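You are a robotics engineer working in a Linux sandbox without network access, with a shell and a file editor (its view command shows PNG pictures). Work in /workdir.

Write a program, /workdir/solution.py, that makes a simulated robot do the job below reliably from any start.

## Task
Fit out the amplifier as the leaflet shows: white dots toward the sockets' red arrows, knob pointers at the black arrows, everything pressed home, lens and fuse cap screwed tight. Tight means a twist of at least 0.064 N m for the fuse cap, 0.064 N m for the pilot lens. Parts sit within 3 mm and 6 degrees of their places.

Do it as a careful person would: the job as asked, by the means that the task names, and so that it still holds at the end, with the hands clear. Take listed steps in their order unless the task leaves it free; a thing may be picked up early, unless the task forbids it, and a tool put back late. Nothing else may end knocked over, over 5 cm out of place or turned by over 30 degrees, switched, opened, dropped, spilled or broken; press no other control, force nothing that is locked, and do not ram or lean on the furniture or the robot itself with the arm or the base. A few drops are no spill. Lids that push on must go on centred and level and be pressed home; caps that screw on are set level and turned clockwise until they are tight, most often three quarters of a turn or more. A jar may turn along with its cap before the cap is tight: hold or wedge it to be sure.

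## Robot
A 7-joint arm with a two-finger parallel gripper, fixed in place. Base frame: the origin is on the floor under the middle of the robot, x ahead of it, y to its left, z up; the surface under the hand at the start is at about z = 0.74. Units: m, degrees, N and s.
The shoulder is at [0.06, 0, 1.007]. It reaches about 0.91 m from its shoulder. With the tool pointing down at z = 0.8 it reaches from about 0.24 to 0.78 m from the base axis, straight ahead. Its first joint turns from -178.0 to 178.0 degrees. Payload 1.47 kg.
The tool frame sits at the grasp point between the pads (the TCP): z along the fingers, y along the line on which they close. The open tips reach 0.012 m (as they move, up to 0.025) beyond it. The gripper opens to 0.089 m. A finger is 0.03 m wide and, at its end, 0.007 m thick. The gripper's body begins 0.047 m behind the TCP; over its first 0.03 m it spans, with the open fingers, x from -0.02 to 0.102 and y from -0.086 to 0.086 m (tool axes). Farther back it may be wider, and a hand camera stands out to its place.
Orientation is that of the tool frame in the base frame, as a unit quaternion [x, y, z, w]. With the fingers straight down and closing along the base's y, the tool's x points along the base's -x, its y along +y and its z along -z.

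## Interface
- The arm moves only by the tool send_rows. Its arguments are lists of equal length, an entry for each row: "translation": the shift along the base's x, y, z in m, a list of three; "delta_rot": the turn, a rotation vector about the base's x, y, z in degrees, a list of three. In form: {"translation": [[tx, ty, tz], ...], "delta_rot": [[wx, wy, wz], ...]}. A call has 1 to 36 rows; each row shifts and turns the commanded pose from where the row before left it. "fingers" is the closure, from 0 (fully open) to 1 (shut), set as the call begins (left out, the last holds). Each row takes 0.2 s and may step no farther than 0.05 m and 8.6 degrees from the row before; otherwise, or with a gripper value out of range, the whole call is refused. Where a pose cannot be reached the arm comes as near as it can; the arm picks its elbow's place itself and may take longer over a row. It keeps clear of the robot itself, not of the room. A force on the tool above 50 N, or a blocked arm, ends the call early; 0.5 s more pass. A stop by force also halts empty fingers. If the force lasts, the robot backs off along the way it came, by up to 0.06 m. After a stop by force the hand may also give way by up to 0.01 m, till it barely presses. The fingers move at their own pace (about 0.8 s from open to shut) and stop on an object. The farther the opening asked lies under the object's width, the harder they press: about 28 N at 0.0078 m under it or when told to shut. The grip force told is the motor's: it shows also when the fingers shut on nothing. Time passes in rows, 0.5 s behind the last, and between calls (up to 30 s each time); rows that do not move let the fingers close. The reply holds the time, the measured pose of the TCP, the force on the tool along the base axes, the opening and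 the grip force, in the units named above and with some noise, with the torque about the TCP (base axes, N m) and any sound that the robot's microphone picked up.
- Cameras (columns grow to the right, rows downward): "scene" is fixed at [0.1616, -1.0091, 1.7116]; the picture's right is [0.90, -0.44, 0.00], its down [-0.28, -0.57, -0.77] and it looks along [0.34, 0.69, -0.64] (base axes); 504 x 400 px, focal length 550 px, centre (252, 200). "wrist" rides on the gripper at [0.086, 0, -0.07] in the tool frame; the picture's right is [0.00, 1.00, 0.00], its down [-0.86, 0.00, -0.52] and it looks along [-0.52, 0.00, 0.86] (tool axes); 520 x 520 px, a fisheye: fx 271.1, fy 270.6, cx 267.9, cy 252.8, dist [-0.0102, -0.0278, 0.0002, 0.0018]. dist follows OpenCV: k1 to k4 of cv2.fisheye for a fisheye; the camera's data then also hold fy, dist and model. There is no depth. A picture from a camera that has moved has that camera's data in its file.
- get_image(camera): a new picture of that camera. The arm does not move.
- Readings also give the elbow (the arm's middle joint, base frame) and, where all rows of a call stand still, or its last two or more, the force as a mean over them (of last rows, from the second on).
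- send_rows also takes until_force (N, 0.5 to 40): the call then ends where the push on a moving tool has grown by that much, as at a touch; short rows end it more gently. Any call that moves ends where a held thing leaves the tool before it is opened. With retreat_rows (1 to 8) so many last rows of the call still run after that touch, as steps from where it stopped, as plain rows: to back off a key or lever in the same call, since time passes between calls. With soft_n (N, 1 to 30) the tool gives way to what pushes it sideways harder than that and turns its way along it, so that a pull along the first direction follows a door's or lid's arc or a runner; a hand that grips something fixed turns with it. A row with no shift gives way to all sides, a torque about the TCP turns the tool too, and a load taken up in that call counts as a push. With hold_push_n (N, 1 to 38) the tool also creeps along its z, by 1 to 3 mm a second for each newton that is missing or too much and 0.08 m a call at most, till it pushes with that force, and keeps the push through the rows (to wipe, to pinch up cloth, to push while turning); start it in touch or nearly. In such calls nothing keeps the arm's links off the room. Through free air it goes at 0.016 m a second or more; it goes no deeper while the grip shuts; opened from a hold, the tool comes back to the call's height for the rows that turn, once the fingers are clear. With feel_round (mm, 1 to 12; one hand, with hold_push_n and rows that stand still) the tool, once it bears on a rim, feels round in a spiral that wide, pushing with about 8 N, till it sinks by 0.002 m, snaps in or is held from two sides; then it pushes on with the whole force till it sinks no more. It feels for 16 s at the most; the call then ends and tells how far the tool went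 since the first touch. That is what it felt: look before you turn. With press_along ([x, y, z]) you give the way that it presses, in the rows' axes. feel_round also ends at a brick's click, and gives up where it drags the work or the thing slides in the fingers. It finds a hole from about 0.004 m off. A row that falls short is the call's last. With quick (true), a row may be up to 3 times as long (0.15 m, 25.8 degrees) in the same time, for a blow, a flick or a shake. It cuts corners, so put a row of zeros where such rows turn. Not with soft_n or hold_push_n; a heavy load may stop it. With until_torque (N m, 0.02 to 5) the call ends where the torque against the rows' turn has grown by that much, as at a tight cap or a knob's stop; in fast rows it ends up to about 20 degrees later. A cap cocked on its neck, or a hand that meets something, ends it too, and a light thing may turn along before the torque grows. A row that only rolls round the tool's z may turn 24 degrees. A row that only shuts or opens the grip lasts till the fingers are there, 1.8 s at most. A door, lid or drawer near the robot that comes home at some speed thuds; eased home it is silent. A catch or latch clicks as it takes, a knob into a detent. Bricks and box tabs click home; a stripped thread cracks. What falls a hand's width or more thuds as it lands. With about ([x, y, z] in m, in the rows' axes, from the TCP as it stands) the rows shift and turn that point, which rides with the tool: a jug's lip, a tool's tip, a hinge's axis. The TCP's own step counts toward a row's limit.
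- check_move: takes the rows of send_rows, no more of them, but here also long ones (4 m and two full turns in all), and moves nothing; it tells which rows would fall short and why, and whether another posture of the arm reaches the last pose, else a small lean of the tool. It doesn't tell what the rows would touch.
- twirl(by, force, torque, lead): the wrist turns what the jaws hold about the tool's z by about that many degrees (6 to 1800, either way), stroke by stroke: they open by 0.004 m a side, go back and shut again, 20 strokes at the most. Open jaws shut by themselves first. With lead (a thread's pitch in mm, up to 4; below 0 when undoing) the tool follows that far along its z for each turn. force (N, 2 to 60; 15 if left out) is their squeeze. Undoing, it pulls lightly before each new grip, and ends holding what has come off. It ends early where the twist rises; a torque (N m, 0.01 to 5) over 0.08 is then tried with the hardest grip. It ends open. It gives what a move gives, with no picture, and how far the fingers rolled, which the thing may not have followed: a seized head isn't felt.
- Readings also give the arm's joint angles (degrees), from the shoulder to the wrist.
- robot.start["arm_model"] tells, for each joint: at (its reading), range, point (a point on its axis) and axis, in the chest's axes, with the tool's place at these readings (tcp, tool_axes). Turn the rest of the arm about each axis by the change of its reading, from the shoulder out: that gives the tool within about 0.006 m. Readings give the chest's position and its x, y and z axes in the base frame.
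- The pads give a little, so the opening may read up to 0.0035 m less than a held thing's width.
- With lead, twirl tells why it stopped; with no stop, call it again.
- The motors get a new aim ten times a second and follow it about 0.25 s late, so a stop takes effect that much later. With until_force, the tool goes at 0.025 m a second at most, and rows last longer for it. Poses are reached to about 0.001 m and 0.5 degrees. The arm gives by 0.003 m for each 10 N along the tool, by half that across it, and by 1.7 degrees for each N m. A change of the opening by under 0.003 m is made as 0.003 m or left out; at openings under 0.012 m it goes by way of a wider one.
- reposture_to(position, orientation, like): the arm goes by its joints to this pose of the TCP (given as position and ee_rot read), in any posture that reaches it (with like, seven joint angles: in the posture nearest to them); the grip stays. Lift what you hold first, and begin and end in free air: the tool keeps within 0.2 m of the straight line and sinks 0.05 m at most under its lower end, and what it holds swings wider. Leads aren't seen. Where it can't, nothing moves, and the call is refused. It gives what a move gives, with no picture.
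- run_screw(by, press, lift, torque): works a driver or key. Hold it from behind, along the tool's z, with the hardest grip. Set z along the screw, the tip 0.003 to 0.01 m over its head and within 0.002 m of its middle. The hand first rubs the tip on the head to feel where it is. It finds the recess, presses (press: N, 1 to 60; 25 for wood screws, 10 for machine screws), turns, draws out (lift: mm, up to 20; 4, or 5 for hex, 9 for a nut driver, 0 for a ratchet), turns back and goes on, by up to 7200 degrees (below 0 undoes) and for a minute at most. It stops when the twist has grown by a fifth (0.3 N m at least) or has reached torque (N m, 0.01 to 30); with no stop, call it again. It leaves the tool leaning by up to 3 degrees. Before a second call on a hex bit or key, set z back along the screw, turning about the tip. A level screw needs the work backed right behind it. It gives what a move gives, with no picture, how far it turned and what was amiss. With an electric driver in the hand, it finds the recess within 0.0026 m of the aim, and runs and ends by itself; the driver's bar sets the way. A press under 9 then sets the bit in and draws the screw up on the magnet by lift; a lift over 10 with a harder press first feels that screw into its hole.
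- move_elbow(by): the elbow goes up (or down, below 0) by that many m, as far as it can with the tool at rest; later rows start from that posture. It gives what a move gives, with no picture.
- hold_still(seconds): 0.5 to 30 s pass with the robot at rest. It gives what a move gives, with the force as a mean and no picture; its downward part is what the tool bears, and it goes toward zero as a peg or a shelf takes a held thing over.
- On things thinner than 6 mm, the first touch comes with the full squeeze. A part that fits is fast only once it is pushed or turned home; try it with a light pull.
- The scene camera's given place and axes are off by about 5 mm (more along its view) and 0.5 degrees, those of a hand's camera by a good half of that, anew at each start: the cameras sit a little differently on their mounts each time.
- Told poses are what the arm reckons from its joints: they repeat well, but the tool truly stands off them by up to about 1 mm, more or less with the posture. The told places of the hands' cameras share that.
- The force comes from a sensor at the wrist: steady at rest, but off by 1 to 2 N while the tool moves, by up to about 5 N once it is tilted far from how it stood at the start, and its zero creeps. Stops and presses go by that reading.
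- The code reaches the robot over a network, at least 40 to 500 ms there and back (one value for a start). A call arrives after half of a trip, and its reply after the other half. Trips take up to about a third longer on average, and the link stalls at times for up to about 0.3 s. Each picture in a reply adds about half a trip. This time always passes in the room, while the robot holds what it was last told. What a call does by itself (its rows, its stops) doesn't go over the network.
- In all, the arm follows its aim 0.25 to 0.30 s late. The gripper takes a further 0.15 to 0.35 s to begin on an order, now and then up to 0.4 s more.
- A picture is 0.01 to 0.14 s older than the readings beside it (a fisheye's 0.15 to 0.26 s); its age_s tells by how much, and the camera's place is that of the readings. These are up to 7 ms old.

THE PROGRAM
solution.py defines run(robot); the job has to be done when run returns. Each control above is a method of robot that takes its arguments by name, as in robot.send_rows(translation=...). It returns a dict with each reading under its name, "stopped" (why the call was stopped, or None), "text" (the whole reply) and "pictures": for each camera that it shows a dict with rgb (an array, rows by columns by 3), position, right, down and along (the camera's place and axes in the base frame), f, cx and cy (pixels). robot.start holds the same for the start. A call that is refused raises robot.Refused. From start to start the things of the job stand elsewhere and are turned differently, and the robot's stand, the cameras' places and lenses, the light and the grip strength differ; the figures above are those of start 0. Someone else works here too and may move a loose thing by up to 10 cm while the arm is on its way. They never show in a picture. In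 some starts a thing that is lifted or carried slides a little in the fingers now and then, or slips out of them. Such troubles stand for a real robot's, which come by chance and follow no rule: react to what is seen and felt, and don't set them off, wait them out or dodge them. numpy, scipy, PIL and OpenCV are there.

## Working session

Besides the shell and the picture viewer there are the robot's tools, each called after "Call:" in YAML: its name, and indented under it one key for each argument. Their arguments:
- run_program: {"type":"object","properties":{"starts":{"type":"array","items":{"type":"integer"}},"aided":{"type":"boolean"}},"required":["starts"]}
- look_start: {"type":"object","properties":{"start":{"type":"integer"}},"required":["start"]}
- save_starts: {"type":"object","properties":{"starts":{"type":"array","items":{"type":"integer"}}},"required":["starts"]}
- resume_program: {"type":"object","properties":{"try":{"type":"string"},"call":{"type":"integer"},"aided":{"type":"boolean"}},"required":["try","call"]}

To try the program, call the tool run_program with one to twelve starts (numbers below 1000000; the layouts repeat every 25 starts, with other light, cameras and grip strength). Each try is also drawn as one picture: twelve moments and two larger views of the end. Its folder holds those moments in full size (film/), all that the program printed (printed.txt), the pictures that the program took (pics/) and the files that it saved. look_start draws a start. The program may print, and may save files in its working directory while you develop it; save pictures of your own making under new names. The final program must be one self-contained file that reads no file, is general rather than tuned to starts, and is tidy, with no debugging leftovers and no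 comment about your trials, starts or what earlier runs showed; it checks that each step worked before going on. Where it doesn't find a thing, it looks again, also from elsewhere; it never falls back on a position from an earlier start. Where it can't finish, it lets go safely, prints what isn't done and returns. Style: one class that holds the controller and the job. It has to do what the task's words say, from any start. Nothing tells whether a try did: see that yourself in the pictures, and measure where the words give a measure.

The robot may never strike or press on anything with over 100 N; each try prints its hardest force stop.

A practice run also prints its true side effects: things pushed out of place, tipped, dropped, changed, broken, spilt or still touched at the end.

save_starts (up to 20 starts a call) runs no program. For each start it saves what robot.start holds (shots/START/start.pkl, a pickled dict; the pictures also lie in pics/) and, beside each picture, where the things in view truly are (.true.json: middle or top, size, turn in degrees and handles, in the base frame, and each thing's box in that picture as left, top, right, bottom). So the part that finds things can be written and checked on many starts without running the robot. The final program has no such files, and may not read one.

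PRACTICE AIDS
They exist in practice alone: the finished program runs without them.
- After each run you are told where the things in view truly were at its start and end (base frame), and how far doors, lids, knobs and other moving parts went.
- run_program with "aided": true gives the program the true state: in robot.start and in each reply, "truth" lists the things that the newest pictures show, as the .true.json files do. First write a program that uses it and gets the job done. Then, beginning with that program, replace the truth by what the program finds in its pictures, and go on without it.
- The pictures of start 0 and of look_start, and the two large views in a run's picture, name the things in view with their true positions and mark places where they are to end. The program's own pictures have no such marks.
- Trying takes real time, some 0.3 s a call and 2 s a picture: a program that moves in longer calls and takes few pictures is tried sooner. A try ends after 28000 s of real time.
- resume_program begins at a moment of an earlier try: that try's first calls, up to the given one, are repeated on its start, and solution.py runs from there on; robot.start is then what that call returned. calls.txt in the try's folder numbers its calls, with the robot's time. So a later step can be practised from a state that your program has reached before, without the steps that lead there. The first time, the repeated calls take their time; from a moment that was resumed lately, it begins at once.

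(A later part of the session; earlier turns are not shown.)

```bash
cd /workdir && cat src/80_job.py src/90_run.py src/30_control.py
```

```text
    # ------------------------------------------------------------------------------ fetching a part

    def examine(self, part):
        """Finds a part, and which way round it is."""
        views = self.locate(part)
        if part.kind is SHIELD:
            self.find_open_end(part)
        elif part.kind is KNOB and abs(part.at[2, 2]) > 0.99:
            self.find_pointer(part, views)

    def plan_stand(self, part, shunned=None):
        """The next hop toward a place where a part stands in the open."""
        solids = self.solids(part)
        hop = self.plan_hop(part, *self.stands(part, solids, shunned or part), solids)
        hop.final = False
        return hop if np.isfinite(hop.cost) else self.plan_escape(part, solids)

    def can_take(self, part, solids):
        return any(np.isfinite(self.ease_of(grips, part.at @ grips.rolls, solids)).any()
                   for grips in [part.kind.usual] + part.kind.spares)

    def move_away(self, other, part):
        """Takes a neighbour away from a part; tells whether there was a way to."""
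        if not self.can_take(other, self.solids(other)):
            return False
        self.examine(other)
        hop = self.plan_stand(other, part)
        if np.isfinite(hop.cost) and self.take(hop):
            self.set_down(hop.end)
        return np.isfinite(hop.cost)

    def make_room(self, part):
        """Moves the neighbour that keeps the fingers from a part; else nudges the part; else moves any neighbour."""
        others = [other for other in self.parts if other is not part and not other.fitted and other.at is not None]
        body = placed(part.at, part.kind.solids)
        gaps = [distance(apply(other.at, other.kind.skin), body, 99).min() for other in others]
        near = [others[index] for index in np.argsort(gaps) if gaps[index] < 70]
        if not (any(self.can_take(part, self.solids(part, other)) and self.move_away(other, part) for other in near)
                or self.nudge(part) or any(other.kind is not FUSE and self.move_away(other, part) for other in near)
                or any(lean(other.at[:3, 2]) > 20 and self.nudge(other) for other in near)):
            raise RuntimeError(f"no way to take the {part.kind.name}")

    def plan_next(self, part, goal, may_move):
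        """The next hop of a part on its way to its place; it may be moved first where that gives a better hold."""
        kind, solids = part.kind, self.solids(part)
        if kind in (GUARD, FUSE):
            hop = self.plan_hop(part, goal @ kind.usual.rolls, lean(-kind.usual.holds[:, :3, 2]) / 20, solids)
            return hop if np.isfinite(hop.cost) else self.plan_escape(part, solids)
        if lean(part.at[:3, 2]) > 8 or (kind.keyed and not self.find_dot(part)):
            return self.plan_stand(part)
        hop = (self.plan_screw if kind in (CAP, LENS) else self.plan_fit)(part, goal, solids)
        if not np.isfinite(hop.least):
            raise RuntimeError(f"the hand can't reach the {kind.name}'s place")
        may_lean = kind in STANDERS and not self.on_open_ground(kind, part.at[:3, 3], self.support(part))
        if not np.isfinite(hop.cost) or (may_move and (may_lean or hop.cost > hop.least + 4)):
            other = self.plan_stand(part)
            hop = other if np.isfinite(other.cost) else hop
        return hop

    def fetch(self, part, goal):
        """Takes a part in a hold that suits its place, after standing it up or giving it room where need be."""
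        may_move = True
        for _ in range(14):
            self.examine(part)
            hop = self.plan_next(part, goal, may_move)
            if not np.isfinite(hop.cost):
                self.make_room(part)
            elif self.take(hop):
                if hop.final:
                    return hop
                may_move &= lean(hop.start[:3, 2]) > 8
                self.set_down(hop.end)
        raise RuntimeError(f"the {part.kind.name} couldn't be taken the right way")

    # ------------------------------------------------------------------------------ the steps

    def mark_error(self, part):
        """How far the dot or the pointer of a part in its place is off its arrow."""
        wanted = heading(part.at[:3, 0])
        if part.kind.keyed:
            dot, facing = self.look_for_dot(part, wanted)
            if dot is None or abs(wrap(dot - facing)) > 40:
                return 0  # with no clear sight of the dot, the socket's key vouches for the valve that it let in
            return wrap(dot - wanted)
        pointer = self.pointer_in(self.look(apply(part.at, KNOB.height * Z), 130, self.solids()), part.at)
        if pointer is None:
            raise RuntimeError("the knob's pointer isn't seen")
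        return wrap(pointer - wanted)

    def align(self, part, tool):
        """Turns a valve or a knob that was let go at a tool pose, and sits loosely, till its mark is right."""
        for _ in range(3):
            error = self.mark_error(part)
            if abs(error) < 2.8:
                return
            self.approach(tool, tool @ pose(-STANDOFF * Z), self.solids(), self.hop.opening)
            self.move(pose(Z) @ tool, step=5, until_force=5)
            self.grip(self.hop.width - 9)
            self.twist(part.at[:3, 3], -np.clip(error, -15, 15), step=2, until_torque=0.1)
            self.grip(self.hop.opening)
            self.move(self.aim @ pose(-STANDOFF * Z), step=10)
        if abs(self.mark_error(part)) > 5.5:
            raise RuntimeError(f"the {part.kind.name} doesn't point to its arrow")

    def put_in(self, part, goal, entry, rim):
        """Sets a part that isn't screwed into its place, the right way round."""
        self.seat(self.fetch(part, goal).end, entry, rim, 0 if part.kind is FUSE else 11)
        tool = self.aim
        self.let_go(goal)
        if part.kind.keyed or part.kind is KNOB:
            self.align(part, tool)

    def screw_on(self, part, goal, entry, rim):
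        """Sets the lens or the fuse cap on its neck and turns it, stroke by stroke, till it is tight."""
        hop = self.fetch(part, goal)
        start = self.catch_thread(hop, entry, rim)
        axis, part.at, self.held, self.load = goal[:3, 3], goal, None, np.zeros((0, 4))
        self.grip(hop.opening)
        for _ in range(int(1500 / hop.stroke)):
            self.twist(axis, self.turned(start), step=8)
            zero = self.torque(axis)
            self.grip(hop.width - 9)
            gripped = abs(self.width() - hop.width) < 4.5
            torque = self.tighten(axis, start, hop.stroke, zero) if gripped else zero
            self.grip(hop.opening)
            if not gripped:
                break
            # The sensor's zero shifts as the hand turns, so the twist is measured against the open hand again.
            if torque - zero > TIGHT and torque - self.torque(axis) > TIGHT:
                self.move(self.aim @ pose(-STANDOFF * Z), step=10)
                return
        raise RuntimeError(f"the {part.kind.name} didn't get tight")

    def is_home(self, part):
        """Presses a push fit home, and feels whether the top of the part is as low as it should be."""
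        height = self.press(apply(part.at, part.kind.height * Z), 0 if part.kind in (FUSE, LENS, CAP) else 42)
        highest = 3 if "snap" in self.heard or part.kind is FUSE else 1.8
        self.heard.discard("snap")
        return -4 < height < highest

    # ------------------------------------------------------------------------------ the job

    @staticmethod
    def steps():
        """The leaflet's steps: the kind of part, its pose on the chassis, and two heights above that pose.

        From the first of them on the part may touch; below the second it has found its way in.
        """
        valves = zip((RECTIFIER, CAPACITOR, PREAMP, PREAMP, POWER, POWER), SOCKETS)
        steps = ([(kind, pose((*place, VALVE_FOOT)) @ HALF_TURN, 13, 7) for kind, place in valves]
                 + [(SHIELD, pose((*place, 805)), 72, 8) for place in SOCKETS[2:4]]
                 + [(GUARD, pose((*np.mean(BUSHES, 0), 803)) @ turn(Z, 90), 50, 9),
                    (FUSE, pose((*HOLDER, 806)), 19, 12),
                    (LENS, pose((*LAMP, 807)), 12, 5.2), (CAP, pose((*HOLDER, 818)), 22, 5.6)]
                 + [(KNOB, pose((*place, 806)), 15, 8) for place in SHAFTS])
        return [SimpleNamespace(kind=kind, place=place, entry=entry, rim=rim, part=None, done=False)
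                for kind, place, entry, rim in steps]

    def put_back(self):
        """Gets rid of the held part, on the bare table or where it came from."""
        ways = [self.lay_aside, lambda: self.set_down(self.hop.start)]
        if self.held.kind in (GUARD, FUSE):
            ways.reverse()
        for way in ways:
            try:
                self.check_hold()
                self.shift(70 * Z, step=5, until_force=25)
                self.check_hold()
                return way()
            except RuntimeError:
                if self.held is None:
                    return
        self.shift(-170 * Z, step=5, until_force=4)
        self.let_go(self.tool() @ self.in_hand)

    def recover(self):
        """Frees the hand after a step has gone wrong."""
        self.rest()
        self.aim = self.tool()
        if self.hop is not None:
            self.hop.part.failed.append(self.hop.hold)
        if self.held is not None:
            self.put_back()
        self.shift(30 * Z, step=5, until_force=15)
        self.hop = None

    def carry_out(self, step):
        """Does one step, with whichever loose part of its kind is handiest, and tries again where it goes wrong."""
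        parts = [part for part in self.parts if part.kind is step.kind and (not part.fitted or part is step.part)]
        parts.sort(key=lambda part: -1 if part is step.part else 200 if part.at is None else lean(part.at[:3, 2]))
        fit = self.screw_on if step.kind in (LENS, CAP) else self.put_in
        for attempt in range(6):
            part = parts[0]
            try:
                self.check_chassis()
                if not part.fitted:
                    fit(part, self.amp @ step.place, step.entry, step.rim)
                    step.part, part.fitted, self.hop = part, True, None
                if self.is_home(part):
                    step.done = True
                    return
                step.part, part.fitted = None, False
                raise RuntimeError(f"the {part.kind.name} isn't home")
            except self.troubles as trouble:
                print(f"{trouble}; trying again")
                self.recover()
                if attempt % 2 and (part.at is None or np.linalg.norm((part.at - self.amp @ step.place)[:3, 3]) > 30):
                    parts.append(parts.pop(0))
        raise RuntimeError(f"the {step.kind.name} couldn't be fitted")

    def reopen(self, steps):
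        """After something was heard to pop loose, every push fit that can still be pressed counts as not done."""
        self.heard.clear()
        for step in steps:
            if step.done and step.kind not in (FUSE, LENS, CAP):
                top = apply(step.part.at, step.kind.height * Z)
                step.done = distance(top[None], self.part_solids(step.part))[0] < 0

    def first_look(self):
        """Finds all the parts, and makes sure from close by of those that the survey leaves in doubt."""
        views = self.survey(SURVEYS[0])
        for part in self.parts:
            if part.kind is not FUSE and (part.at is None or part.quality < part.kind.least + 0.05):
                try:
                    self.locate(part)
                    self.take_stock(views, part)
                except RuntimeError as trouble:
                    print(f"{trouble}; it will be sought again in its turn")

    def work(self):
        """Does the leaflet's steps in their order, and prints those that are left undone."""
        steps = self.steps()
        try:
            self.find_kit()
            self.first_look()
            for _ in range(4 * len(steps)):
                if not all(step.done for step in steps):
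                    self.carry_out(next(step for step in steps if not step.done))
                if "pop" in self.heard:
                    self.reopen(steps)
        except self.troubles as trouble:
            print(f"stopped: {trouble}")
        if self.held is not None:
            self.shift(-250 * Z, step=8, until_force=4)
            self.grip(self.hop.opening)
        self.shift(80 * Z, until_force=15)
        undone = [step.kind.name for step in steps if not step.done]
        print("not done: " + ", ".join(undone) if undone else "the amplifier is fitted out")


def run(robot):
    AmplifierJob(robot).work()


class AmplifierJob:
    """The controller and the job.

    A part has a kind and a pose (at; None while it is lost), and remembers the nudges, holds and doubts spent on it.
    A hop takes a part from one pose to another in one hold. A view is a picture with its camera's data.
    Whatever goes wrong raises a RuntimeError; the step in hand is then tried anew.
    """

    def __init__(self, robot):
        self.robot = robot
        self.troubles = (RuntimeError, ValueError, robot.Refused)
        self.reading = robot.start
        self.shoulder = 1000 * np.array(robot.start["chest position"]) + [60, 0, 0]
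        self.aim = self.tool()  # the commanded pose
        self.opening = self.width()
        self.mount = invert(self.tool()) @ self.camera_pose(robot.start["pictures"]["wrist"])
        self.eye = np.eye(4)  # the correction to the hand camera's told pose
        self.white = np.full(3, 180.0)  # the table's colour in this light
        self.bench = self.amp = None  # the kit's frame for the board, and for the chassis, which stands loose on it
        self.bare = np.zeros((0, 3))  # free places on the table
        self.parts = [SimpleNamespace(kind=kind, at=None, last=None, quality=0.0, fitted=False,
                                      nudges=[], failed=[], doubts=[]) for kind in KINDS for _ in range(kind.count)]
        self.hop = self.held = self.in_hand = self.held_width = None
        self.load = np.zeros((0, 4))  # balls in the tool frame that cover the held part
        self.heard = set()

    # ------------------------------------------------------------------------------ readings and moves

    def tool(self):
        return pose(1000 * np.array(self.reading["position"]), Rotation.from_quat(self.reading["ee_rot"]).as_matrix())

    def joints(self):
        return np.array(self.reading["joint angles"], float)

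    def width(self):
        return 1000 * self.reading["grip_width"]

    def note(self, reading):
        """Keeps a reply and the sounds in it; tells whether its call was stopped on the way."""
        self.reading = reading
        for line in reading["text"].splitlines():
            if line.startswith("heard"):
                self.heard.update(sound for sound in ("snap", "pop") if sound in line)
        return bool(reading["stopped"])

    def rest(self, seconds=0.5):
        self.note(self.robot.hold_still(seconds=seconds))
        return np.array(self.reading["force"])

    def move(self, goal, step=20.0, still=0, **options):
        """Goes straight to the goal; tells whether the call was stopped on the way."""
        shift = (goal - self.aim)[:3, 3]
        rotation = Rotation.from_matrix(goal[:3, :3] @ self.aim[:3, :3].T).as_rotvec(degrees=True)
        count = int(np.clip(np.ceil(max(np.linalg.norm(shift) / step, np.linalg.norm(rotation) / 6)), 1, 36 - still))
        shares = np.minimum(np.arange(1, count + still + 1) / count, 1)
        path = pose(self.aim[:3, 3] + np.outer(shares, shift), turn(rotation, shares)[:, :3, :3] @ self.aim[:3, :3])
        return self.follow(path, **options)

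    def follow(self, path, **options):
        """Goes through a list of poses, one to a row; tells whether the call was stopped on the way."""
        shifts, turns, aim = [], [], self.aim
        for goal in path:
            shifts.append(np.round((goal - aim)[:3, 3], 1))
            turns.append(np.round(Rotation.from_matrix(goal[:3, :3] @ aim[:3, :3].T).as_rotvec(degrees=True), 1))
            aim = pose(aim[:3, 3] + shifts[-1], turn(turns[-1])[:3, :3] @ aim[:3, :3])
        stopped = self.note(self.robot.send_rows(
            translation=np.round(np.array(shifts) / 1000, 4).tolist(), delta_rot=np.array(turns).tolist(), **options))
        self.aim = self.tool() if stopped or "hold_push_n" in options else aim
        return stopped

    def shift(self, by, **options):
        return self.move(pose(by) @ self.aim, **options)

    def grip(self, opening):
        opening = float(np.clip(opening, 0, 89))
        self.move(self.aim, fingers=1 - opening / 89)
        self.opening = max(opening, min(self.width(), 89))

    # ------------------------------------------------------------------------------ planning

    def part_solids(self, *without):
        return [solid for part in self.parts if part.at is not None and not any(part is other for other in without)
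                for solid in placed(part.at, part.kind.solids)]

    def solids(self, *without):
        """Everything that the arm could hit."""
        fixed = placed(self.bench, GROUND + HOLDERS + SURROUNDINGS) + placed(self.amp, CHASSIS + FITTINGS)
        return fixed + self.part_solids(*without)

    def arm_gap(self, joints, solids, limit=20.0):
        centres, radii = arm_balls(forward(self.shoulder, joints)[1])
        return np.minimum((distance(centres, solids, limit + radii.max()) - radii).min(-1), limit)

    def postures(self, tools, solids):
        """For each tool pose the handiest posture that keeps the arm clear, and how unhandy it is."""
        joints, which = inverse(self.shoulder, tools)
        best, effort = np.zeros((len(tools), 7)), np.full(len(tools), np.inf)
        if len(joints):
            slack = np.minimum(joints - JOINT_LOW, JOINT_HIGH - joints)
            cost = (np.abs(joints - self.joints()).max(1) / 300 + (joints[:, 4] / 100) ** 2 + (joints[:, 5] < 0)
                    + np.maximum(1 - slack / 15, 0).sum(1) + np.maximum(1 - np.abs(joints[:, 5]) / 35, 0) * 2)
            cost[self.arm_gap(joints, solids) < 3] = np.inf
            order = np.argsort(-cost)
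            best[which[order]], effort[which[order]] = joints[order], cost[order]
        return best, effort

    def path_gap(self, start, end, solids):
        steps = np.linspace(start, end, int(np.abs(end - start).max() / 1.5) + 3)
        balls = np.vstack([hand_balls(self.opening), self.load])
        return np.minimum(clearance(forward(self.shoulder, steps)[0], balls, solids), self.arm_gap(steps, solids))

    def exits(self, joints):
        """Ways up from a posture, by the upper arm or first with the tool alone: a forfeit and the postures."""
        tool, rise = forward(self.shoulder, joints)[0], np.eye(7)[1]
        ways = [(0, [])] + [(lift, [joints - lift * rise]) for lift in (5, 10, 16, 24, 36)]
        for other in inverse(self.shoulder, np.array([pose(70 * Z) @ tool, tool @ pose(-70 * Z)]))[0]:
            if np.abs(other - joints).max() < 35:
                ways += [(20, [other])] + [(25 + lift, [other, other - lift * rise]) for lift in (10, 24)]
        return ways

    def route(self, goal, solids):
        """Postures that lead to the goal clear of the solids, low ones before high ones; None if there are none."""
        start, best, arrivals = self.joints(), (-np.inf, None), self.exits(goal)
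        needed = min(12.0, *(self.path_gap(end, end, solids)[0] - 0.5 for end in (start, goal)))
        ways = [(max(a, b) + 0.3 * (a + b), up + down[::-1] + [goal])
                for a, up in self.exits(start) for b, down in arrivals]
        for _, stops in sorted(ways, key=lambda way: way[0]):
            gaps = np.concatenate([self.path_gap(a, b, solids) for a, b in zip([start] + stops, stops)])
            wanted = np.minimum(19.0, needed + np.minimum(np.arange(len(gaps)), np.arange(len(gaps))[::-1]))
            margin = (gaps - wanted).min()
            if margin >= 0:
                return stops
            if margin > best[0] and gaps.min() > min(needed, 2.0):
                best = margin, stops
        return best[1]

    def swing(self, goal, depth=0):
        """One move by the joints, in halves where it would stray from the straight line; tells whether it was made."""
        start = self.joints()
        path = forward(self.shoulder, np.linspace(start, goal, 15))[0]
        points = path[:, :3, 3]
        direct = (np.linalg.norm(points - np.linspace(points[0], points[-1], 15), axis=1).max() < 120
                  and points[:, 2].min() > points[[0, -1], 2].min() - 30)
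        if direct or depth > 2:
            try:
                stopped = self.note(self.robot.reposture_to(
                    position=(points[-1] / 1000).tolist(), like=goal.tolist(),
                    orientation=Rotation.from_matrix(path[-1, :3, :3]).as_quat().tolist()))
            except self.robot.Refused:
                if depth > 2:
                    return False
            else:
                self.aim = self.tool() if stopped else path[-1]
                if stopped:
                    raise RuntimeError(f"a move was stopped: {self.reading['stopped']}")
                return True
        return self.swing((start + goal) / 2, depth + 1) and self.swing(goal, depth + 1)

    def travel(self, goal, solids):
        """Goes to a posture; where it finds no way, it lifts the hand and tries again."""
        for _ in range(3):
            stops = self.route(goal, solids)
            if stops and all(self.swing(stop) for stop in stops):
                return
            self.shift(45 * Z, step=5, until_force=10)
        raise RuntimeError("no clear way for the arm")
```

```bash
cd /workdir && cat s.sh r.sh && sh s.sh 028_start43 && cat runs/028_start43/printed.txt | tail -40
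```

```text
# s.sh run: troubles only
for r in "$@"; do echo "== $r: $(cat runs/$r/printed.txt | tr '\n' '|' | cut -c1-700)"; grep -E "^(!|TIGHT|CPU|> nudge|> make_room|Trace|[A-Za-z]*Error)|heard: (pop|crash|thud|crack)|REFUSED|out of reach|left the tool|blocked" runs/$r/log.txt | cut -c1-150 | uniq | head -40; done
# r.sh run from to: log between call numbers, without swings and pictures
awk -v a=$2 -v b=$3 '{if (match($0,/^   #[0-9]+/)) n=substr($0,5,RLENGTH-4)+0} n>=a && n<=b' runs/$1/log.txt | grep -v " pic[0-9]" | sed -e 's/the force on the tool changed by as much as was asked[^"]*/F/' -e 's/send_ //' -e "s/'stops so far[^']*'//" -e 's/  */ /g' -e "s/{'until_force': \([0-9.]*\)}/u\1/" -e "s/{'fingers': \([0-9.]*\)}/g/" -e 's/\["stopped in row \([0-9]*\): F"\]/S\1/' | grep -v "${4:-swing K}" | cut -c1-${5:-170}
== 028_start43: the fuse isn't home; trying again|no way to take the fuse; trying again|no way to take the fuse; trying again|no way to take the fuse; trying again|no way to take the fuse; trying again|no way to take the fuse; trying again|stopped: the fuse couldn't be fitted|not done: fuse, lens, fuse cap, knob, knob, knob|
   REFUSED reposture_to it found no way there; nothing moved
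   #774 t1447 swing K[  -8.  -98. 1050.] q[  -3    0  -12  107   30   73 -116] dq12 ['heard: pop, pop, pop, pop']
> make_room fuse call 949
> nudge fuse call 949
! make_room no way to take the fuse
! put_in no way to take the fuse
> make_room fuse call 964
> nudge fuse call 964
! make_room no way to take the fuse
! put_in no way to take the fuse
> make_room fuse call 978
> nudge fuse call 978
! make_room no way to take the fuse
! put_in no way to take the fuse
> make_room fuse call 992
> nudge fuse call 992
! make_room no way to take the fuse
! put_in no way to take the fuse
> make_room fuse call 1006
> nudge fuse call 1006
! make_room no way to take the fuse
! put_in no way to take the fuse
CPU 175.747093363 RSS 404
the fuse isn't home; trying again
no way to take the fuse; trying again
no way to take the fuse; trying again
no way to take the fuse; trying again
no way to take the fuse; trying again
no way to take the fuse; trying again
stopped: the fuse couldn't be fitted
not done: fuse, lens, fuse cap, knob, knob, knob
```

```bash
cd /workdir && grep -E "^[<>!MTP]" runs/028_start43/log.txt | cut -c1-150 | grep -v -E "^[<>] (locate|examine|find_dot|inspect)" | sed -n 1,260p | awk 'NR>40' | head -170
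```

```text
< dot_in  None from -12 
< dot_in  60.4 from 89 
< dot_in  59.8 from 62 
< plan_fit capac hop(0.6/0.3 final) lean 0>0 end K[ 62.  32. 845.] pitch 0  
> take capac hop(0.6/0.3 final) call 203
< confirm True  
< lower  above 0.5 
< seat  above 0.5 
> align capacitor [ 61.7  32.7 868.9] call 217
MOVED plug-in capacitor [ 61.6  33.4 846.8] tilt 0 yaw -90.0 call 222
< dot_in  -180.2 from -179 
POINTER -0.24267593899665485 TRUE d[-0.4  1.4 41.3] tilt 0 yaw -90.0 ft [0.807, 0.886]
< press -0.50 {'snap'} 
< check_chassis  [565.3  78.8   0.2] 0.00 
> put_in preamp valve [ -8.  125.  805.5] 13 7 call 239
< plan_hop pream hop(6.4/0.0 final) lean 43>45 end K[ 60. 225. 784.] pitch 45  
> take pream hop(6.4/0.0 rest) call 246
< confirm True  
< lower  above 7.1 
< seat  above 1.0 
MOVED preamp valve [ 60.8 226.2 783.8] tilt 0 yaw -55.0 call 265
< dot_in  -145.3 from -152 
< plan_fit pream hop(0.3/0.2 final) lean 0>0 end K[ -8. 125. 840.] pitch 0  
> take pream hop(0.3/0.2 final) call 271
< confirm False  
< dot_in  -145.0 from -152 
< plan_fit pream hop(0.3/0.2 final) lean 0>0 end K[ -8. 125. 840.] pitch 0  
> take pream hop(0.3/0.2 final) call 285
< confirm True  
< lower  above 0.8 
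< seat  above 0.8 
> align preamp valve [ -8.1 125.8 864. ] call 298
MOVED preamp valve [ -8.2 126.2 841.8] tilt 0 yaw -90.0 call 303
< dot_in  -180.1 from -179 
POINTER -0.15099001343691043 TRUE d[-0.2  1.2 36.3] tilt 0 yaw -90.0 ft [0.807, 0.876]
< press -0.30 {'snap'} 
< check_chassis  [565.2  78.6   0.2] 0.02 
> put_in preamp valve [ -8.   62.  805.5] 13 7 call 319
< plan_hop pream hop(8.8/0.0 rest) lean 2>3 end K[-195.  225.  755.] pitch 89  
> take pream hop(8.8/0.0 rest) call 326
< confirm True  
< lower  above -1.2 
MOVED preamp valve [-194.1  225.4  754.8] tilt 92 yaw 1.0 call 343
< plan_hop pream hop(4.8/0.0 final) lean 62>30 end K[ 60. 300. 784.] pitch 30  
> take pream hop(4.8/0.0 rest) call 346
< confirm True  
< lower  above 0.7 
< seat  above 0.7 
MOVED preamp valve [ 58.9 301.3 783.8] tilt 0 yaw -169.0 call 363
< dot_in  None from -147 
< dot_in  None from -12 
< dot_in  100.4 from 89 
< plan_fit pream hop(0.4/0.3 final) lean 0>0 end K[ -8.  62. 840.] pitch 0  
> take pream hop(0.4/0.3 final) call 379
< confirm False  
< dot_in  None from -146 
< dot_in  None from -2 
< dot_in  100.6 from 89 
< plan_fit pream hop(0.5/0.3 final) lean 0>0 end K[ -8.  62. 840.] pitch 0  
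> take pream hop(0.5/0.3 final) call 400
< confirm True  
< lower  above 0.6 
< seat  above 0.6 
> align preamp valve [ -7.6  63.2 863.8] call 414
MOVED preamp valve [ -8.2  63.4 841.8] tilt 0 yaw -89.0 call 418
< dot_in  181.3 from 179 
POINTER 1.2608293841874456 TRUE d[-0.2  1.4 36.3] tilt 0 yaw -89.0 ft [0.807, 0.876]
< press -0.30 {'snap'} 
< check_chassis  [565.5  78.4   0.2] -0.04 
> put_in power valve [ -8.  -46.  805.5] 13 7 call 433
< plan_hop power hop(4.8/0.0 final) lean 10>75 end K[ 60. 225. 794.] pitch 75  
> take power hop(4.8/0.0 rest) call 440
< confirm True  
< lower  above 2.6 
< seat  above 2.6 
MOVED power valve [ 58.3 226.7 793.8] tilt 0 yaw 109.0 call 459
< dot_in  None from -152 
< dot_in  20.9 from -15 
< dot_in  19.6 from 30 
< plan_fit power hop(0.6/0.2 final) lean 0>0 end K[ -8. -46. 850.] pitch 0  
> take power hop(0.6/0.2 final) call 472
< confirm True  
< lower  above 10.9 
< seat  above 0.7 
> align power valve [ -9.4 -44.8 868.9] call 493
MOVED power valve [ -8.5 -45.4 851.8] tilt 0 yaw -90.0 call 498
< dot_in  -180.8 from -179 
POINTER -0.7484911791112836 TRUE d[-0.5  0.6 46.3] tilt 0 yaw -90.0 ft [0.807, 0.896]
< press -0.40 {'snap'} 
< check_chassis  [565.6  78.4   0.2] -0.03 
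> put_in power valve [  -8.  -100.   805.5] 13 7 call 514
< plan_hop power hop(6.8/0.0 final) lean 20>75 end K[ 60. 225. 794.] pitch 75  
> take power hop(6.8/0.0 rest) call 522
< confirm True  
< lower  above 2.0 
< seat  above 2.0 
< dot_in  None from -153 
< dot_in  2.5 from -14 
< plan_fit power hop(0.6/0.2 final) lean 0>0 end K[  -8. -100.  850.] pitch 0  
> take power hop(0.6/0.2 final) call 553
< confirm True  
< lower  above 10.3 
< seat  above 2.2 
> align power valve [ -9.2 -99.8 870.6] call 572
MOVED power valve [ -8.5 -98.4 851.8] tilt 0 yaw -88.0 call 577
< dot_in  -178.6 from -180 
POINTER 1.4303600417274538 TRUE d[-0.5  1.6 46.3] tilt 0 yaw -88.0 ft [0.807, 0.896]
< press -0.20 {'snap'} 
< check_chassis  [565.5  78.5   0.2] -0.03 
> put_in shield [ -8. 125. 805.] 72 8 call 593
< end_is_closed False  
< plan_hop shiel hop(2.3/0.0 final) lean 46>45 end K[-195.  225.  779.] pitch 45  
> take shiel hop(2.3/0.0 rest) call 602
< confirm True  
< lower  above -0.2 
MOVED valve shield [-195.7  225.4  778.8] tilt 0 yaw 98.0 call 618
< end_is_closed True  
< plan_fit shiel hop(0.3/0.1 final) lean 0>0 end K[ -8. 125. 844.] pitch 0  
> take shiel hop(0.3/0.1 final) call 624
< confirm True  
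< lower  above 0.2 
< seat  above 0.2 
< press -1.00 {'snap'} 
MOVED valve shield [ -8.6 126.5 842.8] tilt 0 yaw 98.0 call 652
< check_chassis  [565.7  78.4   0.2] -0.03 
> put_in shield [ -8.  62. 805.] 72 8 call 652
< end_is_closed False  
< plan_hop shiel hop(7.0/0.0 rest) lean 29>30 end K[-195.  225.  759.] pitch 119  
> take shiel hop(7.0/0.0 rest) call 662
< confirm True  
< lower  above -0.1 
MOVED valve shield [-194.8  225.5  758.8] tilt 90 yaw 30.0 call 679
< end_is_closed True  
< plan_hop shiel hop(2.5/0.0 final) lean 44>45 end K[-195.  225.  779.] pitch 45  
> take shiel hop(2.5/0.0 rest) call 685
< confirm True  
< lower  above 0.3 
< end_is_closed True  
< plan_fit shiel hop(0.3/0.2 final) lean 0>0 end K[ -8.  62. 844.] pitch 0  
> take shiel hop(0.3/0.2 final) call 707
< confirm True  
< lower  above 0.2 
< seat  above 0.2 
< press -1.20 {'snap'} 
MOVED valve shield [ -8.7  63.6 842.8] tilt 0 yaw -52.0 call 736
< check_chassis  [565.4  78.3   0.2] -0.02 
> put_in guard [ -8. -73. 803.] 50 9 call 736
< plan_hop guard hop(9.9/0.0 rest) lean 21>60 end K[-195.  225.  808.] pitch 90  cpu7
> take guard hop(9.9/0.0 rest) call 744
< confirm True  
< lower  above -0.8 
MOVED valve guard [-196.5  225.6  806.8] tilt 89 yaw 1.0 call 762
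< plan_hop guard hop(4.0/0.0 final) lean 58>30 end K[ -8. -73. 853.] pitch 30  cpu7
> take guard hop(4.0/0.0 final) call 765
< confirm True  
< lower  above 12.4 
< seat  above 2.7 
< press 1.10 {'pop', 'snap'} 
> reopen . call 798
MOVED valve guard [ -8.4 -71.3 854.8] tilt 0 yaw 90.0 call 802
< check_chassis  [565.5  77.8   0.2] -0.06 
< press 0.50 set() 
< check_chassis  [565.5  77.4   0.2] -0.09 
< press -0.20 set() 
< check_chassis  [565.7  77.6   0.2] -0.07 
< press -1.00 {'snap'} 
< check_chassis  [565.8  78.1   0.2] -0.08 
< press -0.90 {'snap'} 
< check_chassis  [565.6  77.8   0.2] -0.09 
< press 1.10 set() 
```

```bash
cd /workdir && sh r.sh 028_start43 762 800 NOTHING 190; grep -E "^[<>!MTP]" runs/028_start43/log.txt | cut -c1-150 | sed -n '/> reopen/,$p' | sed -n 12,60p
```

```text
MOVED valve guard [-196.5 225.6 806.8] tilt 89 yaw 1.0 call 762
 #763 t1416 swing K[-181. 193. 920.] q[ 38 -16 0 147 12 32 -150] dq1 
< locate . K[-197.2 224.2 806.2] tilt 88 head -8.1 q0.86 TRUE d[0.7 1.4 0.5] tilt 89 yaw 1.0 ft [0.738, 0.876] cpu2
< plan_hop guard hop(4.0/0.0 final) lean 58>30 end K[ -8. -73. 853.] pitch 30 cpu7
> take guard hop(4.0/0.0 final) call 765
 #766 t1431 swing K[-106. 233. 944.] q[ 27 48 -2 57 26 119 26] dq2 
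 #767 t1433 swing K[-122. 225. 858.] q[ 27 58 -1 56 25 119 26] dq1 
< confirm True 
 #770 t1438 K[-165.1 225.1 831.7] F[ 1.3 -0.3 -1.8] w60.3/0 u7 
 #771 t1440 K[-164.7 225. 832. ] F[ 1.3 -0.5 -1.6] w44.1/28 g 
 #772 t1442 K[-164.8 225.1 872.3] F[ 1.3 -0.3 -2.4] w44.1/28 u15 
 #773 t1443 swing K[-157. 230. 912.] q[ 29 42 -1 74 26 112 25] dq0 
 #774 t1447 swing K[ -8. -98. 1050.] q[ -3 0 -12 107 30 73 -116] dq12 ['heard: pop, pop, pop, pop']
 #775 t1448 swing K[ -8. -97. 965.] q[ -15 10 0 107 30 73 -116] dq0 
 #776 t1450 K[ -7.9 -97.5 941.3] F[-0.1 -0.2 -1.5] w44.1/28 u5 
 #777 t1456 K[ -7.9 -97.1 899.3] F[-0.8 -0.1 -0.6] w44.1/28 u4 S26
< lower above 12.4 
 #779 t1459 K[ -8.7 -97.4 896.9] F[ 0.4 0. -1.2] w44.1/27 
 #780 t1461 K[ -8.9 -97.2 894.3] F[ 0.4 0. -1.4] w44.1/28 
 #781 t1462 K[ -9. -97.2 891.8] F[ 0.1 0. -1.1] w44.1/27 
 #782 t1464 K[ -9.6 -97.5 889.9] F[ 1.8 1. -0.4] w44.1/28 
 #783 t1465 K[ -9.7 -97.5 889.5] F[ 2.2 0.7 -1.5] w44.1/28 
< seat above 2.7 
 #784 t1466 K[ -9.7 -97.7 890.2] F[-0.1 -0.1 -0.6] w60.0/0 g 
 #785 t1468 K[ -10.2 -122.8 933.5] F[ 0. -0.3 -0.8] w60.0/0 
 #786 t1471 swing K[ -5. -73. 996.] q[ -7 1 7 112 0 62 -149] dq7 
 #787 t1472 swing K[ -8. -73. 952.] q[ -6 6 7 112 -1 62 -148] dq7 
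 #788 t1474 K[ -8.3 -73. 952.4] F[-0.3 -0.6 -0.7] w0.0/21 g 
 #789 t1475 K[ -8. -73. 936.3] F[-0.2 -0.7 -0.4] w0.0/21 u5 
 #790 t1479 K[ -8.2 -73.1 930.1] F[-0.3 -0.4 0.3] w0.0/22 u3 S15
 #792 t1482 K[ -8.2 -73.1 929.9] F[-1.4 -1.1 7.4] w0.0/22 
 #793 t1484 K[ -8.4 -73.1 929.8] F[-1.1 -0.5 13.6] w0.0/22 
 #794 t1486 K[ -8.7 -73.1 929.6] F[-0.1 -0.7 19.6] w0.0/22 
 #795 t1488 K[ -9. -72.8 929.4] F[-1.1 -0.4 24.8] w0.0/22 
 #796 t1490 K[ -9. -73.2 928.6] F[-0.5 -1.4 30.7] w0.0/22 ['heard: snap']
 #797 t1492 K[ -8.8 -73.2 929.1] F[-0.5 -0.6 1.5] w0.0/22 
 #798 t1493 K[ -8.1 -72.6 953.2] F[-0.3 -0.6 -0.8] w0.0/21 
< press 1.10 {'pop', 'snap'} 
> reopen . call 798
 #799 t1495 swing K[-50. -63. 966.] q[ -9 -5 4 124 20 59 -106] dq4 
 #800 t1496 swing K[-55. -62. 926.] q[ -9 0 4 125 20 58 -106] dq4 
< press 1.10 set() 
< check_chassis  [565.8  78.    0.2] -0.07 
> put_in fuse [ -64. -118.  806.] 19 12 call 897
< locate . K[ -75.3 -209.5  765. ] tilt 0 head -0.0 q0.60 TRUE d[-0.3  1.4 -1.2] tilt 0 yaw -90.0 ft [0.748, 0.78] cpu2
< plan_hop fuse hop(1.3/0.0 final) lean 0>0 end K[ -64. -118.  822.] pitch 0  
> take fuse hop(1.3/0.0 final) call 905
< confirm True  
< lower  above 19.0 
< seat  above 8.0 
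< press -7.80 set() 
> recover call 937
MOVED cartridge fuse [ -36.7 -120.   806.8] tilt 90 yaw 80.0 call 942
< check_chassis  [565.7  78.1   0.2] 0.01 
> put_in fuse [ -64. -118.  806.] 19 12 call 942
< locate . K[ -63.1 -116.6  811.1] tilt 176 head 120.5 q0.68 TRUE d[26.4 -3.5 -4.4] tilt 90 yaw 80.0 ft [0.803, 0.811] 
< plan_hop fuse hop(inf/0.0 final) lean 176>0 end K[ -64. -118.  822.] pitch 0  
< plan_escape fuse hop(inf/0.0 rest) lean 148>60 end K[-195.  226.  743.] pitch 30  
> make_room fuse call 949
> nudge fuse call 949
< plan_nudge None None
! make_room no way to take the fuse
! put_in no way to take the fuse
> recover call 949
< check_chassis  [565.5  78.    0.2] -0.06 
> put_in fuse [ -64. -118.  806.] 19 12 call 956
< locate . K[ -64.  -116.5  812.1] tilt 177 head 120.6 q0.80 TRUE d[27.6 -3.5 -5.3] tilt 90 yaw 80.0 ft [0.803, 0.811] 
< plan_hop fuse hop(inf/0.0 final) lean 176>0 end K[ -64. -118.  822.] pitch 0  
< plan_escape fuse hop(inf/0.0 rest) lean 146>60 end K[-195.  225.  743.] pitch 30  
> make_room fuse call 964
> nudge fuse call 964
< plan_nudge None None
! make_room no way to take the fuse
! put_in no way to take the fuse
> recover call 964
< check_chassis  [565.8  77.6   0.2] -0.06 
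> put_in fuse [ -64. -118.  806.] 19 12 call 970
< locate . K[ -64.2 -116.2  812.2] tilt 178 head -40.2 q0.80 TRUE d[27.5 -3.5 -5.4] tilt 90 yaw 80.0 ft [0.803, 0.811] 
< plan_hop fuse hop(inf/0.0 final) lean 178>0 end K[ -64. -118.  822.] pitch 0  
< plan_escape fuse hop(inf/0.0 rest) lean 151>60 end K[-196.  226.  743.] pitch 30  
> make_room fuse call 978
> nudge fuse call 978
< plan_nudge None None
! make_room no way to take the fuse
! put_in no way to take the fuse
> recover call 978
< check_chassis  [565.8  77.3   0.2] -0.07 
> put_in fuse [ -64. -118.  806.] 19 12 call 984
< locate . K[ -64.3 -115.8  812.2] tilt 177 head -40.1 q0.79 TRUE d[27.6 -3.6 -5.4] tilt 90 yaw 80.0 ft [0.803, 0.811] 
< plan_hop fuse hop(inf/0.0 final) lean 177>0 end K[ -64. -118.  822.] pitch 0  
```

```bash
cd /workdir && ls runs/028_start43 runs/028_start43/film; cat src/dev.py
```

```text
runs/028_start43:
cal.pkl
calls.txt
film
film.png
log.txt
pics
printed.txt
solution.py
start.pkl
state.pkl
views.pkl

runs/028_start43/film:
00_0s.png
01_53s.png
02_129s.png
03_183s.png
04_285s.png
05_438s.png
06_675s.png
07_878s.png
08_1083s.png
09_1265s.png
10_1557s.png
11_1865s.png

import pickle, time, os, traceback
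np.set_printoptions(precision=1, suppress=True, linewidth=200)
cv2.setNumThreads(1)
def log(*a):
    with open('log.txt', 'a') as f: print(*a, file=f)
SKIP = ('clock', 'position', 'ee_rot', 'force', 'moment', 'grip_width', 'finger_force', 'joint angles', 'elbow', 'chest position', 'chest axes', "joints allow a turn about the tool's z of")
class Proxy:
    def __init__(s, robot):
        s.r = robot; s.start = robot.start; s.Refused = robot.Refused; s.n = 0; s.pics = 0; s.truth = robot.start.get('truth'); s.last = robot.start; s.job = None; s.known = {}
        pickle.dump(dict(robot.start), open('start.pkl', 'wb'))
    def __getattr__(s, name):
        f = getattr(s.r, name)
        def call(**k):
            try: o = f(**k)
            except s.Refused as e:
                log('   REFUSED', name, str(e)[:200]); raise
            s.n += 1
            if o.get('truth'): s.truth = o['truth']
            if name == 'get_image':
                with open('views.pkl', 'ab') as g: pickle.dump((s.n, dict(o), {a: b for a, b in s.last.items() if a != 'pictures'}), g)
                log('   #%d pic%d %s' % (s.n, s.pics, k['camera'])); s.pics += 1
                for t in o.get('truth') or []:
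                    c = 1000 * np.array(t['centre']); old = s.known.setdefault(t['name'], [])
                    if any(np.linalg.norm(c - x) < 2.5 for x in old): continue
                    if s.pics > 11 and t['name'] in list(TRUE.values()) + ['amplifier chassis']: log('MOVED', t['name'], K(s.job, c), 'tilt', t.get('tilt'), 'yaw', t.get('yaw'), 'call', s.n)
                    old.append(c)
                return o
            if 'position' in o: s.last = o
            extra = [x[:140] for x in o['text'].split('\n') if x.split(':')[0] not in SKIP and not x.startswith('mean force')]
            if name != 'hold_still' and 'position' in o:
                p = 1000 * np.array(o['position'])
                if s.job is not None and s.job.amp is not None: p = apply(invert(s.job.amp), p)
                opts = {a: (round(b, 3) if isinstance(b, float) else b) for a, b in k.items() if a not in ('translation', 'delta_rot', 'position', 'orientation', 'like')}
                if name == 'reposture_to':
                    log('   #%d t%.0f swing K%s q%s dq%.0f' % (s.n, o['clock'], p.round(), np.round(o['joint angles']).astype(int), np.abs(np.array(o['joint angles']) - k['like']).max()), extra or '')
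                else:
                    log('   #%d t%.0f %s K%s F%s w%.1f/%.0f' % (s.n, o['clock'], name[:5], p, np.array(o['force']), 1000 * o['grip_width'], o['finger_force']), opts or '', extra or '')
            return o
        return call

TRUE = {'capacitor': 'plug-in capacitor', 'rectifier': 'rectifier valve', 'preamp valve': 'preamp valve', 'power valve': 'power valve', 'shield': 'valve shield', 'guard': 'valve guard', 'fuse cap': 'fuse cap', 'lens': 'pilot lens', 'knob': 'pointer knob', 'fuse': 'cartridge fuse'}
def K(j, p): return apply(invert(j.amp), p)
def truth_of(j, kind, c):
    T = [t for t in (j.robot.truth or []) if t['name'] == TRUE[kind.name] or (kind is FUSE and 'cartridge' in t['name'])]
    if not T: return ''
    t = min(T, key=lambda t: np.linalg.norm(1000 * np.array(t['centre']) - c))
    return 'TRUE d%s tilt %s yaw %s ft %s' % (1000 * np.array(t['centre']) - c, t.get('tilt'), t.get('yaw'), t.get('foot_top_z'))
def state(j):
    with open('state.pkl', 'ab') as g:
        pickle.dump(dict(n=j.robot.n, amp=j.amp, bench=j.bench, eye=j.eye, bare=j.bare, white=j.white, parts=[{a: b for a, b in vars(p).items() if a != 'kind'} for p in j.parts]), g)
def load_state(j, path, n):
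    with open(path, 'rb') as g:
        while True:
            try: s = pickle.load(g)
            except EOFError: break
            if s['n'] <= n: best = s
    for a in ('amp', 'bench', 'eye', 'bare', 'white'): setattr(j, a, best[a])
    for p, d in zip(j.parts, best['parts']): vars(p).update(d)
def show(j, x):
    if isinstance(x, SimpleNamespace):
        if hasattr(x, 'kind'): return x.kind.name
        if hasattr(x, 'cost'): return x.part.kind.name[:5] + ' hop(%.1f/%.1f %s)' % (x.cost, getattr(x, 'least', 0), 'final' if x.final else 'rest')
        return '.'
    if callable(x): return '.'
    if isinstance(x, np.ndarray): return str(K(j, x[:3, 3])) if x.shape == (4, 4) else (str(x) if x.size < 5 else '.')
    if isinstance(x, (float, np.floating)): return '%.2f' % x
    if isinstance(x, (list, tuple)): return '.'
    return str(x)
def traced(name):
    f = getattr(AmplifierJob, name)
    def g(j, *a, **k):
        t = time.process_time()
        if name in ('put_in', 'screw_on', 'take', 'survey', 'recover', 'nudge', 'make_room', 'reopen', 'align'): log('>', name, *[show(j, x) for x in a], 'call', j.robot.n); state(j)
        try: o = f(j, *a, **k)
        except RuntimeError as e:
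            log('!', name, e); raise
        if name == 'travel': return o
        extra = ''
        p = a[0] if a and hasattr(a[0], 'kind') else None
        if name in ('locate', 'find_dot') and p.at is not None:
            extra = 'K%s tilt %.0f head %.1f q%.2f ' % (K(j, middle(p.kind, p.at)), lean(p.at[:3, 2]), heading(p.at[:3, 0]), getattr(p, 'quality', 0)) + truth_of(j, p.kind, middle(p.kind, p.at))
        if name == 'mark_error': log('POINTER', o, truth_of(j, p.kind, p.at[:3, 3])); return o
        if name == 'tighten': log('STROKE %.0f %.3f' % (j.turned(a[1]), o - a[3]), j.reading['force']); j.firm = o if o - a[3] > TIGHT else None; return o
        if name == 'torque':
            if getattr(j, 'firm', None) is not None: log('TIGHT %.3f' % (j.firm - o)); j.firm = None
            return o
        if name in ('seat', 'lower') and j.held: extra = 'above %.1f' % j.above(a[0])
        if name == 'press': extra = str(j.heard)
        if name == 'plan_nudge': log('< plan_nudge', show(j, o[0]), o[1]); return o
        if name in ('put_in', 'screw_on', 'take', 'recover', 'nudge', 'make_room', 'reopen', 'align'): return o
        if name == 'dot_in': extra = '%s from %.0f' % (o[0] and round(float(o[0]), 1), o[1])
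        if name.startswith('plan_'):
            h = o.hold; p = o.part; extra = 'lean %d>%d end K%s' % (lean(-(o.start @ h)[:3, 2]), lean(-(o.end @ h)[:3, 2]), K(j, middle(p.kind, o.end)).round()) + ' pitch %d %s' % (lean(-h[:3, 2]), getattr(o, 'stroke', ''))
        if name == 'check_chassis': extra = '%s %.2f' % (j.amp[:3, 3], heading(j.amp[:, 0]))
        if name == 'survey': extra = ' '.join('%s%s%.2f' % (q.kind.name[:3], None if q.at is None else K(j, middle(q.kind, q.at))[:2].round().astype(int), q.quality) for q in j.parts if not q.fitted)
        log('<', name, '' if o is None or name == 'dot_in' else show(j, o), extra, 'cpu%.0f' % (time.process_time() - t) if time.process_time() - t > 2 else '')
        if name in ('locate', 'survey', 'find_dot', 'press'): state(j)
        return o
    setattr(AmplifierJob, name, g)
for _n in vars(AmplifierJob).copy():
    if _n in 'put_in screw_on reopen align mark_error tighten torque travel recover nudge make_room drive plan_nudge take press survey locate find_dot confirm dot_in plan_hop plan_escape lay_aside plan_fit check_chassis lower seat end_is_closed plan_screw'.split(): traced(_n)
def begin(robot):
    r = Proxy(robot); j = AmplifierJob(r); r.job = j
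    return r, j
def one(j, kind): return [p for p in j.parts if p.kind is kind and not p.fitted][0]
def check(j, p):
    j.look(middle(p.kind, p.at), 170, j.solids(), j.amp[:3, 0] - Z); log('END', p.kind.name, truth_of(j, p.kind, middle(p.kind, p.at)))
```

```bash
cd /workdir && grep -n -B3 -A3 REFUSED runs/028_start43/log.txt | cut -c1-160; sed -n '772,778p' runs/028_start43/calls.txt | cut -c1-400; grep -c REFUSED runs/028_*/log.txt runs/027_*/log.txt | tr '\n' ' '; echo; grep -h "heard: pop" runs/02[5-8]_*/log.txt | cut -c1-170
```

```text
273-   #251 t483 send_ K[202.3 312.4 774. ] F[-0.9 -0.4  0.3] w36.0/0 {'until_force': 7} 
274-   #252 t484 send_ K[202.3 312.3 774. ] F[-0.5 -0.4  0.4] w30.9/28 {'fingers': 0.787} 
275-   #253 t487 send_ K[202.2 312.2 814. ] F[-0.8 -0.4 -0.2] w30.9/28 {'until_force': 15} 
276:   REFUSED reposture_to it found no way there; nothing moved
277-   #254 t490 swing K[144. 284. 848.] q[ 38  55   1  64 -49  56  20] dq0 
278-   #255 t492 swing K[ 60. 248. 892.] q[ 43  46   2  70 -46  78 -58] dq2 
279-   #256 t493 swing K[ 52. 241. 838.] q[ 43  52   1  69 -46  78 -58] dq1 
--
500-   #446 t825 send_ K[168.9 -77.7 781. ] F[-0.5 -0.1 -0.1] w29.1/27 {'fingers': 0.769} 
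501-   #447 t828 send_ K[168.8 -77.6 821.3] F[-0.5 -0.2 -0.9] w29.1/27 {'until_force': 15} 
502-   #448 t830 swing K[181. -78. 878.] q[   2   40    1   77  -13   53 -110] dq0 
503:   REFUSED reposture_to it found no way there; nothing moved
504-   #449 t833 swing K[140.  92. 908.] q[ 27  46   0  67 -39  76   9] dq1 
505-   #450 t837 swing K[  64.  255. 1016.] q[ 52  51  -2  56 -64  98 127] dq2 
506-   #451 t838 swing K[ 52. 238. 846.] q[ 50  68   1  54 -67 100 127] dq1 
772 1442.1 s send_rows
773 1443.4 s reposture_to
774 1447.2 s reposture_to
775 1448.4 s reposture_to
776 1450.2 s send_rows
777 1456.2 s send_rows
778 1457.5 s hold_still
runs/028_start36/log.txt:2 runs/028_start37/log.txt:2 runs/028_start38/log.txt:0 runs/028_start39/log.txt:1 runs/028_start40/log.txt:0 runs/028_start41/log.txt:0 runs/028_start42/log.txt:0 runs/028_start43/log.txt:2 runs/028_start44/log.txt:2 runs/028_start46/log.txt:1 runs/028_start47/log.txt:0 runs/028_start48/log.txt:2 runs/027_start25/log.txt:1 runs/027_start26/log.txt:1 runs/027_start27/log.txt:5 runs/027_start28/log.txt:1 runs/027_start29/log.txt:1 runs/027_start30/log.txt:0 runs/027_start31/log.txt:1 runs/027_start32/log.txt:0 runs/027_start33/log.txt:0 runs/027_start34/log.txt:2 runs/027_start35/log.txt:0 runs/027_start49/log.txt:0 
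   #121 t233 send_ K[ 61.2 -32.1 929.2] F[-0.3  0.1  0.5] w0.0/15  ['heard: pop']
   #949 t1863 send_ K[ -66.5 -121.   849.8] F[ 2.2 -1.5  0. ] w20.7/27 {'fingers': 0.867} ['heard: pop']
   #1017 t1961 send_ K[ -67.7 -120.9  851.5] F[ 7.5 -1.  -0.9] w20.4/23 {'fingers': 0.867} ['heard: pop']
   #774 t1447 swing K[  -8.  -98. 1050.] q[  -3    0  -12  107   30   73 -116] dq12 ['heard: pop, pop, pop, pop']
```

```bash
cd /workdir && sh r.sh 028_start43 897 942 "swing K" 190
```

```text
< check_chassis [565.8 78. 0.2] -0.07 
> put_in fuse [ -64. -118. 806.] 19 12 call 897
< locate . K[ -75.3 -209.5 765. ] tilt 0 head -0.0 q0.60 TRUE d[-0.3 1.4 -1.2] tilt 0 yaw -90.0 ft [0.748, 0.78] cpu2
< plan_hop fuse hop(1.3/0.0 final) lean 0>0 end K[ -64. -118. 822.] pitch 0 
> take fuse hop(1.3/0.0 final) call 905
 #906 t1672 K[ -43.2 -263.3 829.2] F[ 0. -0.3 -1.2] w18.0/0 g 
< confirm True 
 #910 t1680 K[ -75.5 -209.2 792.9] F[-0.5 -0.2 -1. ] w18.0/0 u7 
 #911 t1681 K[ -75.6 -209.3 792.8] F[-0.4 -0.4 -1.1] w6.0/27 g 
 #912 t1684 K[ -75.1 -209.6 832.8] F[-0.4 -0.4 -0.8] w6.0/27 u15 
 #916 t1692 K[ -63.8 -118. 872.8] F[-0.6 -0.5 -0.9] w6.0/27 u5 
 #917 t1694 K[ -63.5 -118. 868.8] F[-0.5 -0.4 -0.5] w6.0/27 u4 S7
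< lower above 19.0 
 #918 t1696 K[ -61.8 -118.3 868.7] F[-0.3 -0.1 -0.4] w6.0/28 u4 S9
 #919 t1699 K[ -65.4 -117.4 867.4] F[-0.8 -0.4 -1.2] w6.0/28 u4 S9
 #920 t1701 K[ -64.2 -120. 868.6] F[-0.6 -0.2 -0.8] w6.0/27 u4 S7
 #921 t1704 K[ -64.3 -116.6 868.2] F[-0.7 -0.4 -1.1] w6.0/27 u4 S8
 #922 t1706 K[ -59.3 -117.4 868.4] F[-0.6 -0.2 -0.9] w6.0/27 u4 S8
 #923 t1708 K[ -67.2 -118.3 868.6] F[-0.5 0. -1.1] w6.0/27 u4 S8
 #924 t1711 K[ -62.4 -119.6 868.5] F[-0.6 -0.1 -0.6] w6.0/27 u4 S8
 #925 t1713 K[ -65.1 -116.6 866.9] F[-1.2 -0.6 -0.6] w6.0/27 u4 S9
 #926 t1716 K[ -61.6 -116.7 868.8] F[-0.7 -0.6 -0.8] w6.0/28 u4 S7
 #927 t1718 K[ -65.1 -119.5 868.3] F[-0.6 -0.5 -0.9] w6.0/27 u4 S8
 #928 t1720 K[ -58.7 -117.5 868.2] F[-0.6 -0.3 -0.6] w6.0/27 u4 S8
 #929 t1723 K[ -69. -118.7 868.4] F[-0.7 -0.3 -0.6] w6.0/27 u4 S8
 #930 t1727 K[ -57. -117.6 857.8] F[-0.2 -0.6 0.2] w6.0/27 u4 S16
< seat above 8.0 
 #931 t1729 K[ -56.9 -117.6 858.1] F[-0.6 -0.8 -0.3] w18.0/0 g 
 #932 t1731 K[ -57.5 -117.5 907.7] F[-0.4 -0.5 -1.2] w18.0/0 
 #934 t1734 K[ -63.8 -118.5 886.9] F[-0.7 -0.3 -1.1] w0.0/23 g 
 #935 t1735 K[ -63.8 -117.6 871. ] F[-0.2 -0.5 -1. ] w0.0/23 u5 
 #936 t1742 K[ -64.4 -118.5 854.2] F[-0.6 -0.2 -1.1] w0.0/22 u3 
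 #937 t1743 K[ -63.8 -117.6 886.7] F[-0.3 -0.6 -1.5] w0.0/23 
< press -7.80 set() 
> recover call 937
 #939 t1746 K[ -64.4 -117.8 917.1] F[-0.4 -0.3 -1.3] w0.0/23 u15 
MOVED cartridge fuse [ -36.7 -120. 806.8] tilt 90 yaw 80.0 call 942
< check_chassis [565.7 78.1 0.2] 0.01 
> put_in fuse [ -64. -118. 806.] 19 12 call 942
```

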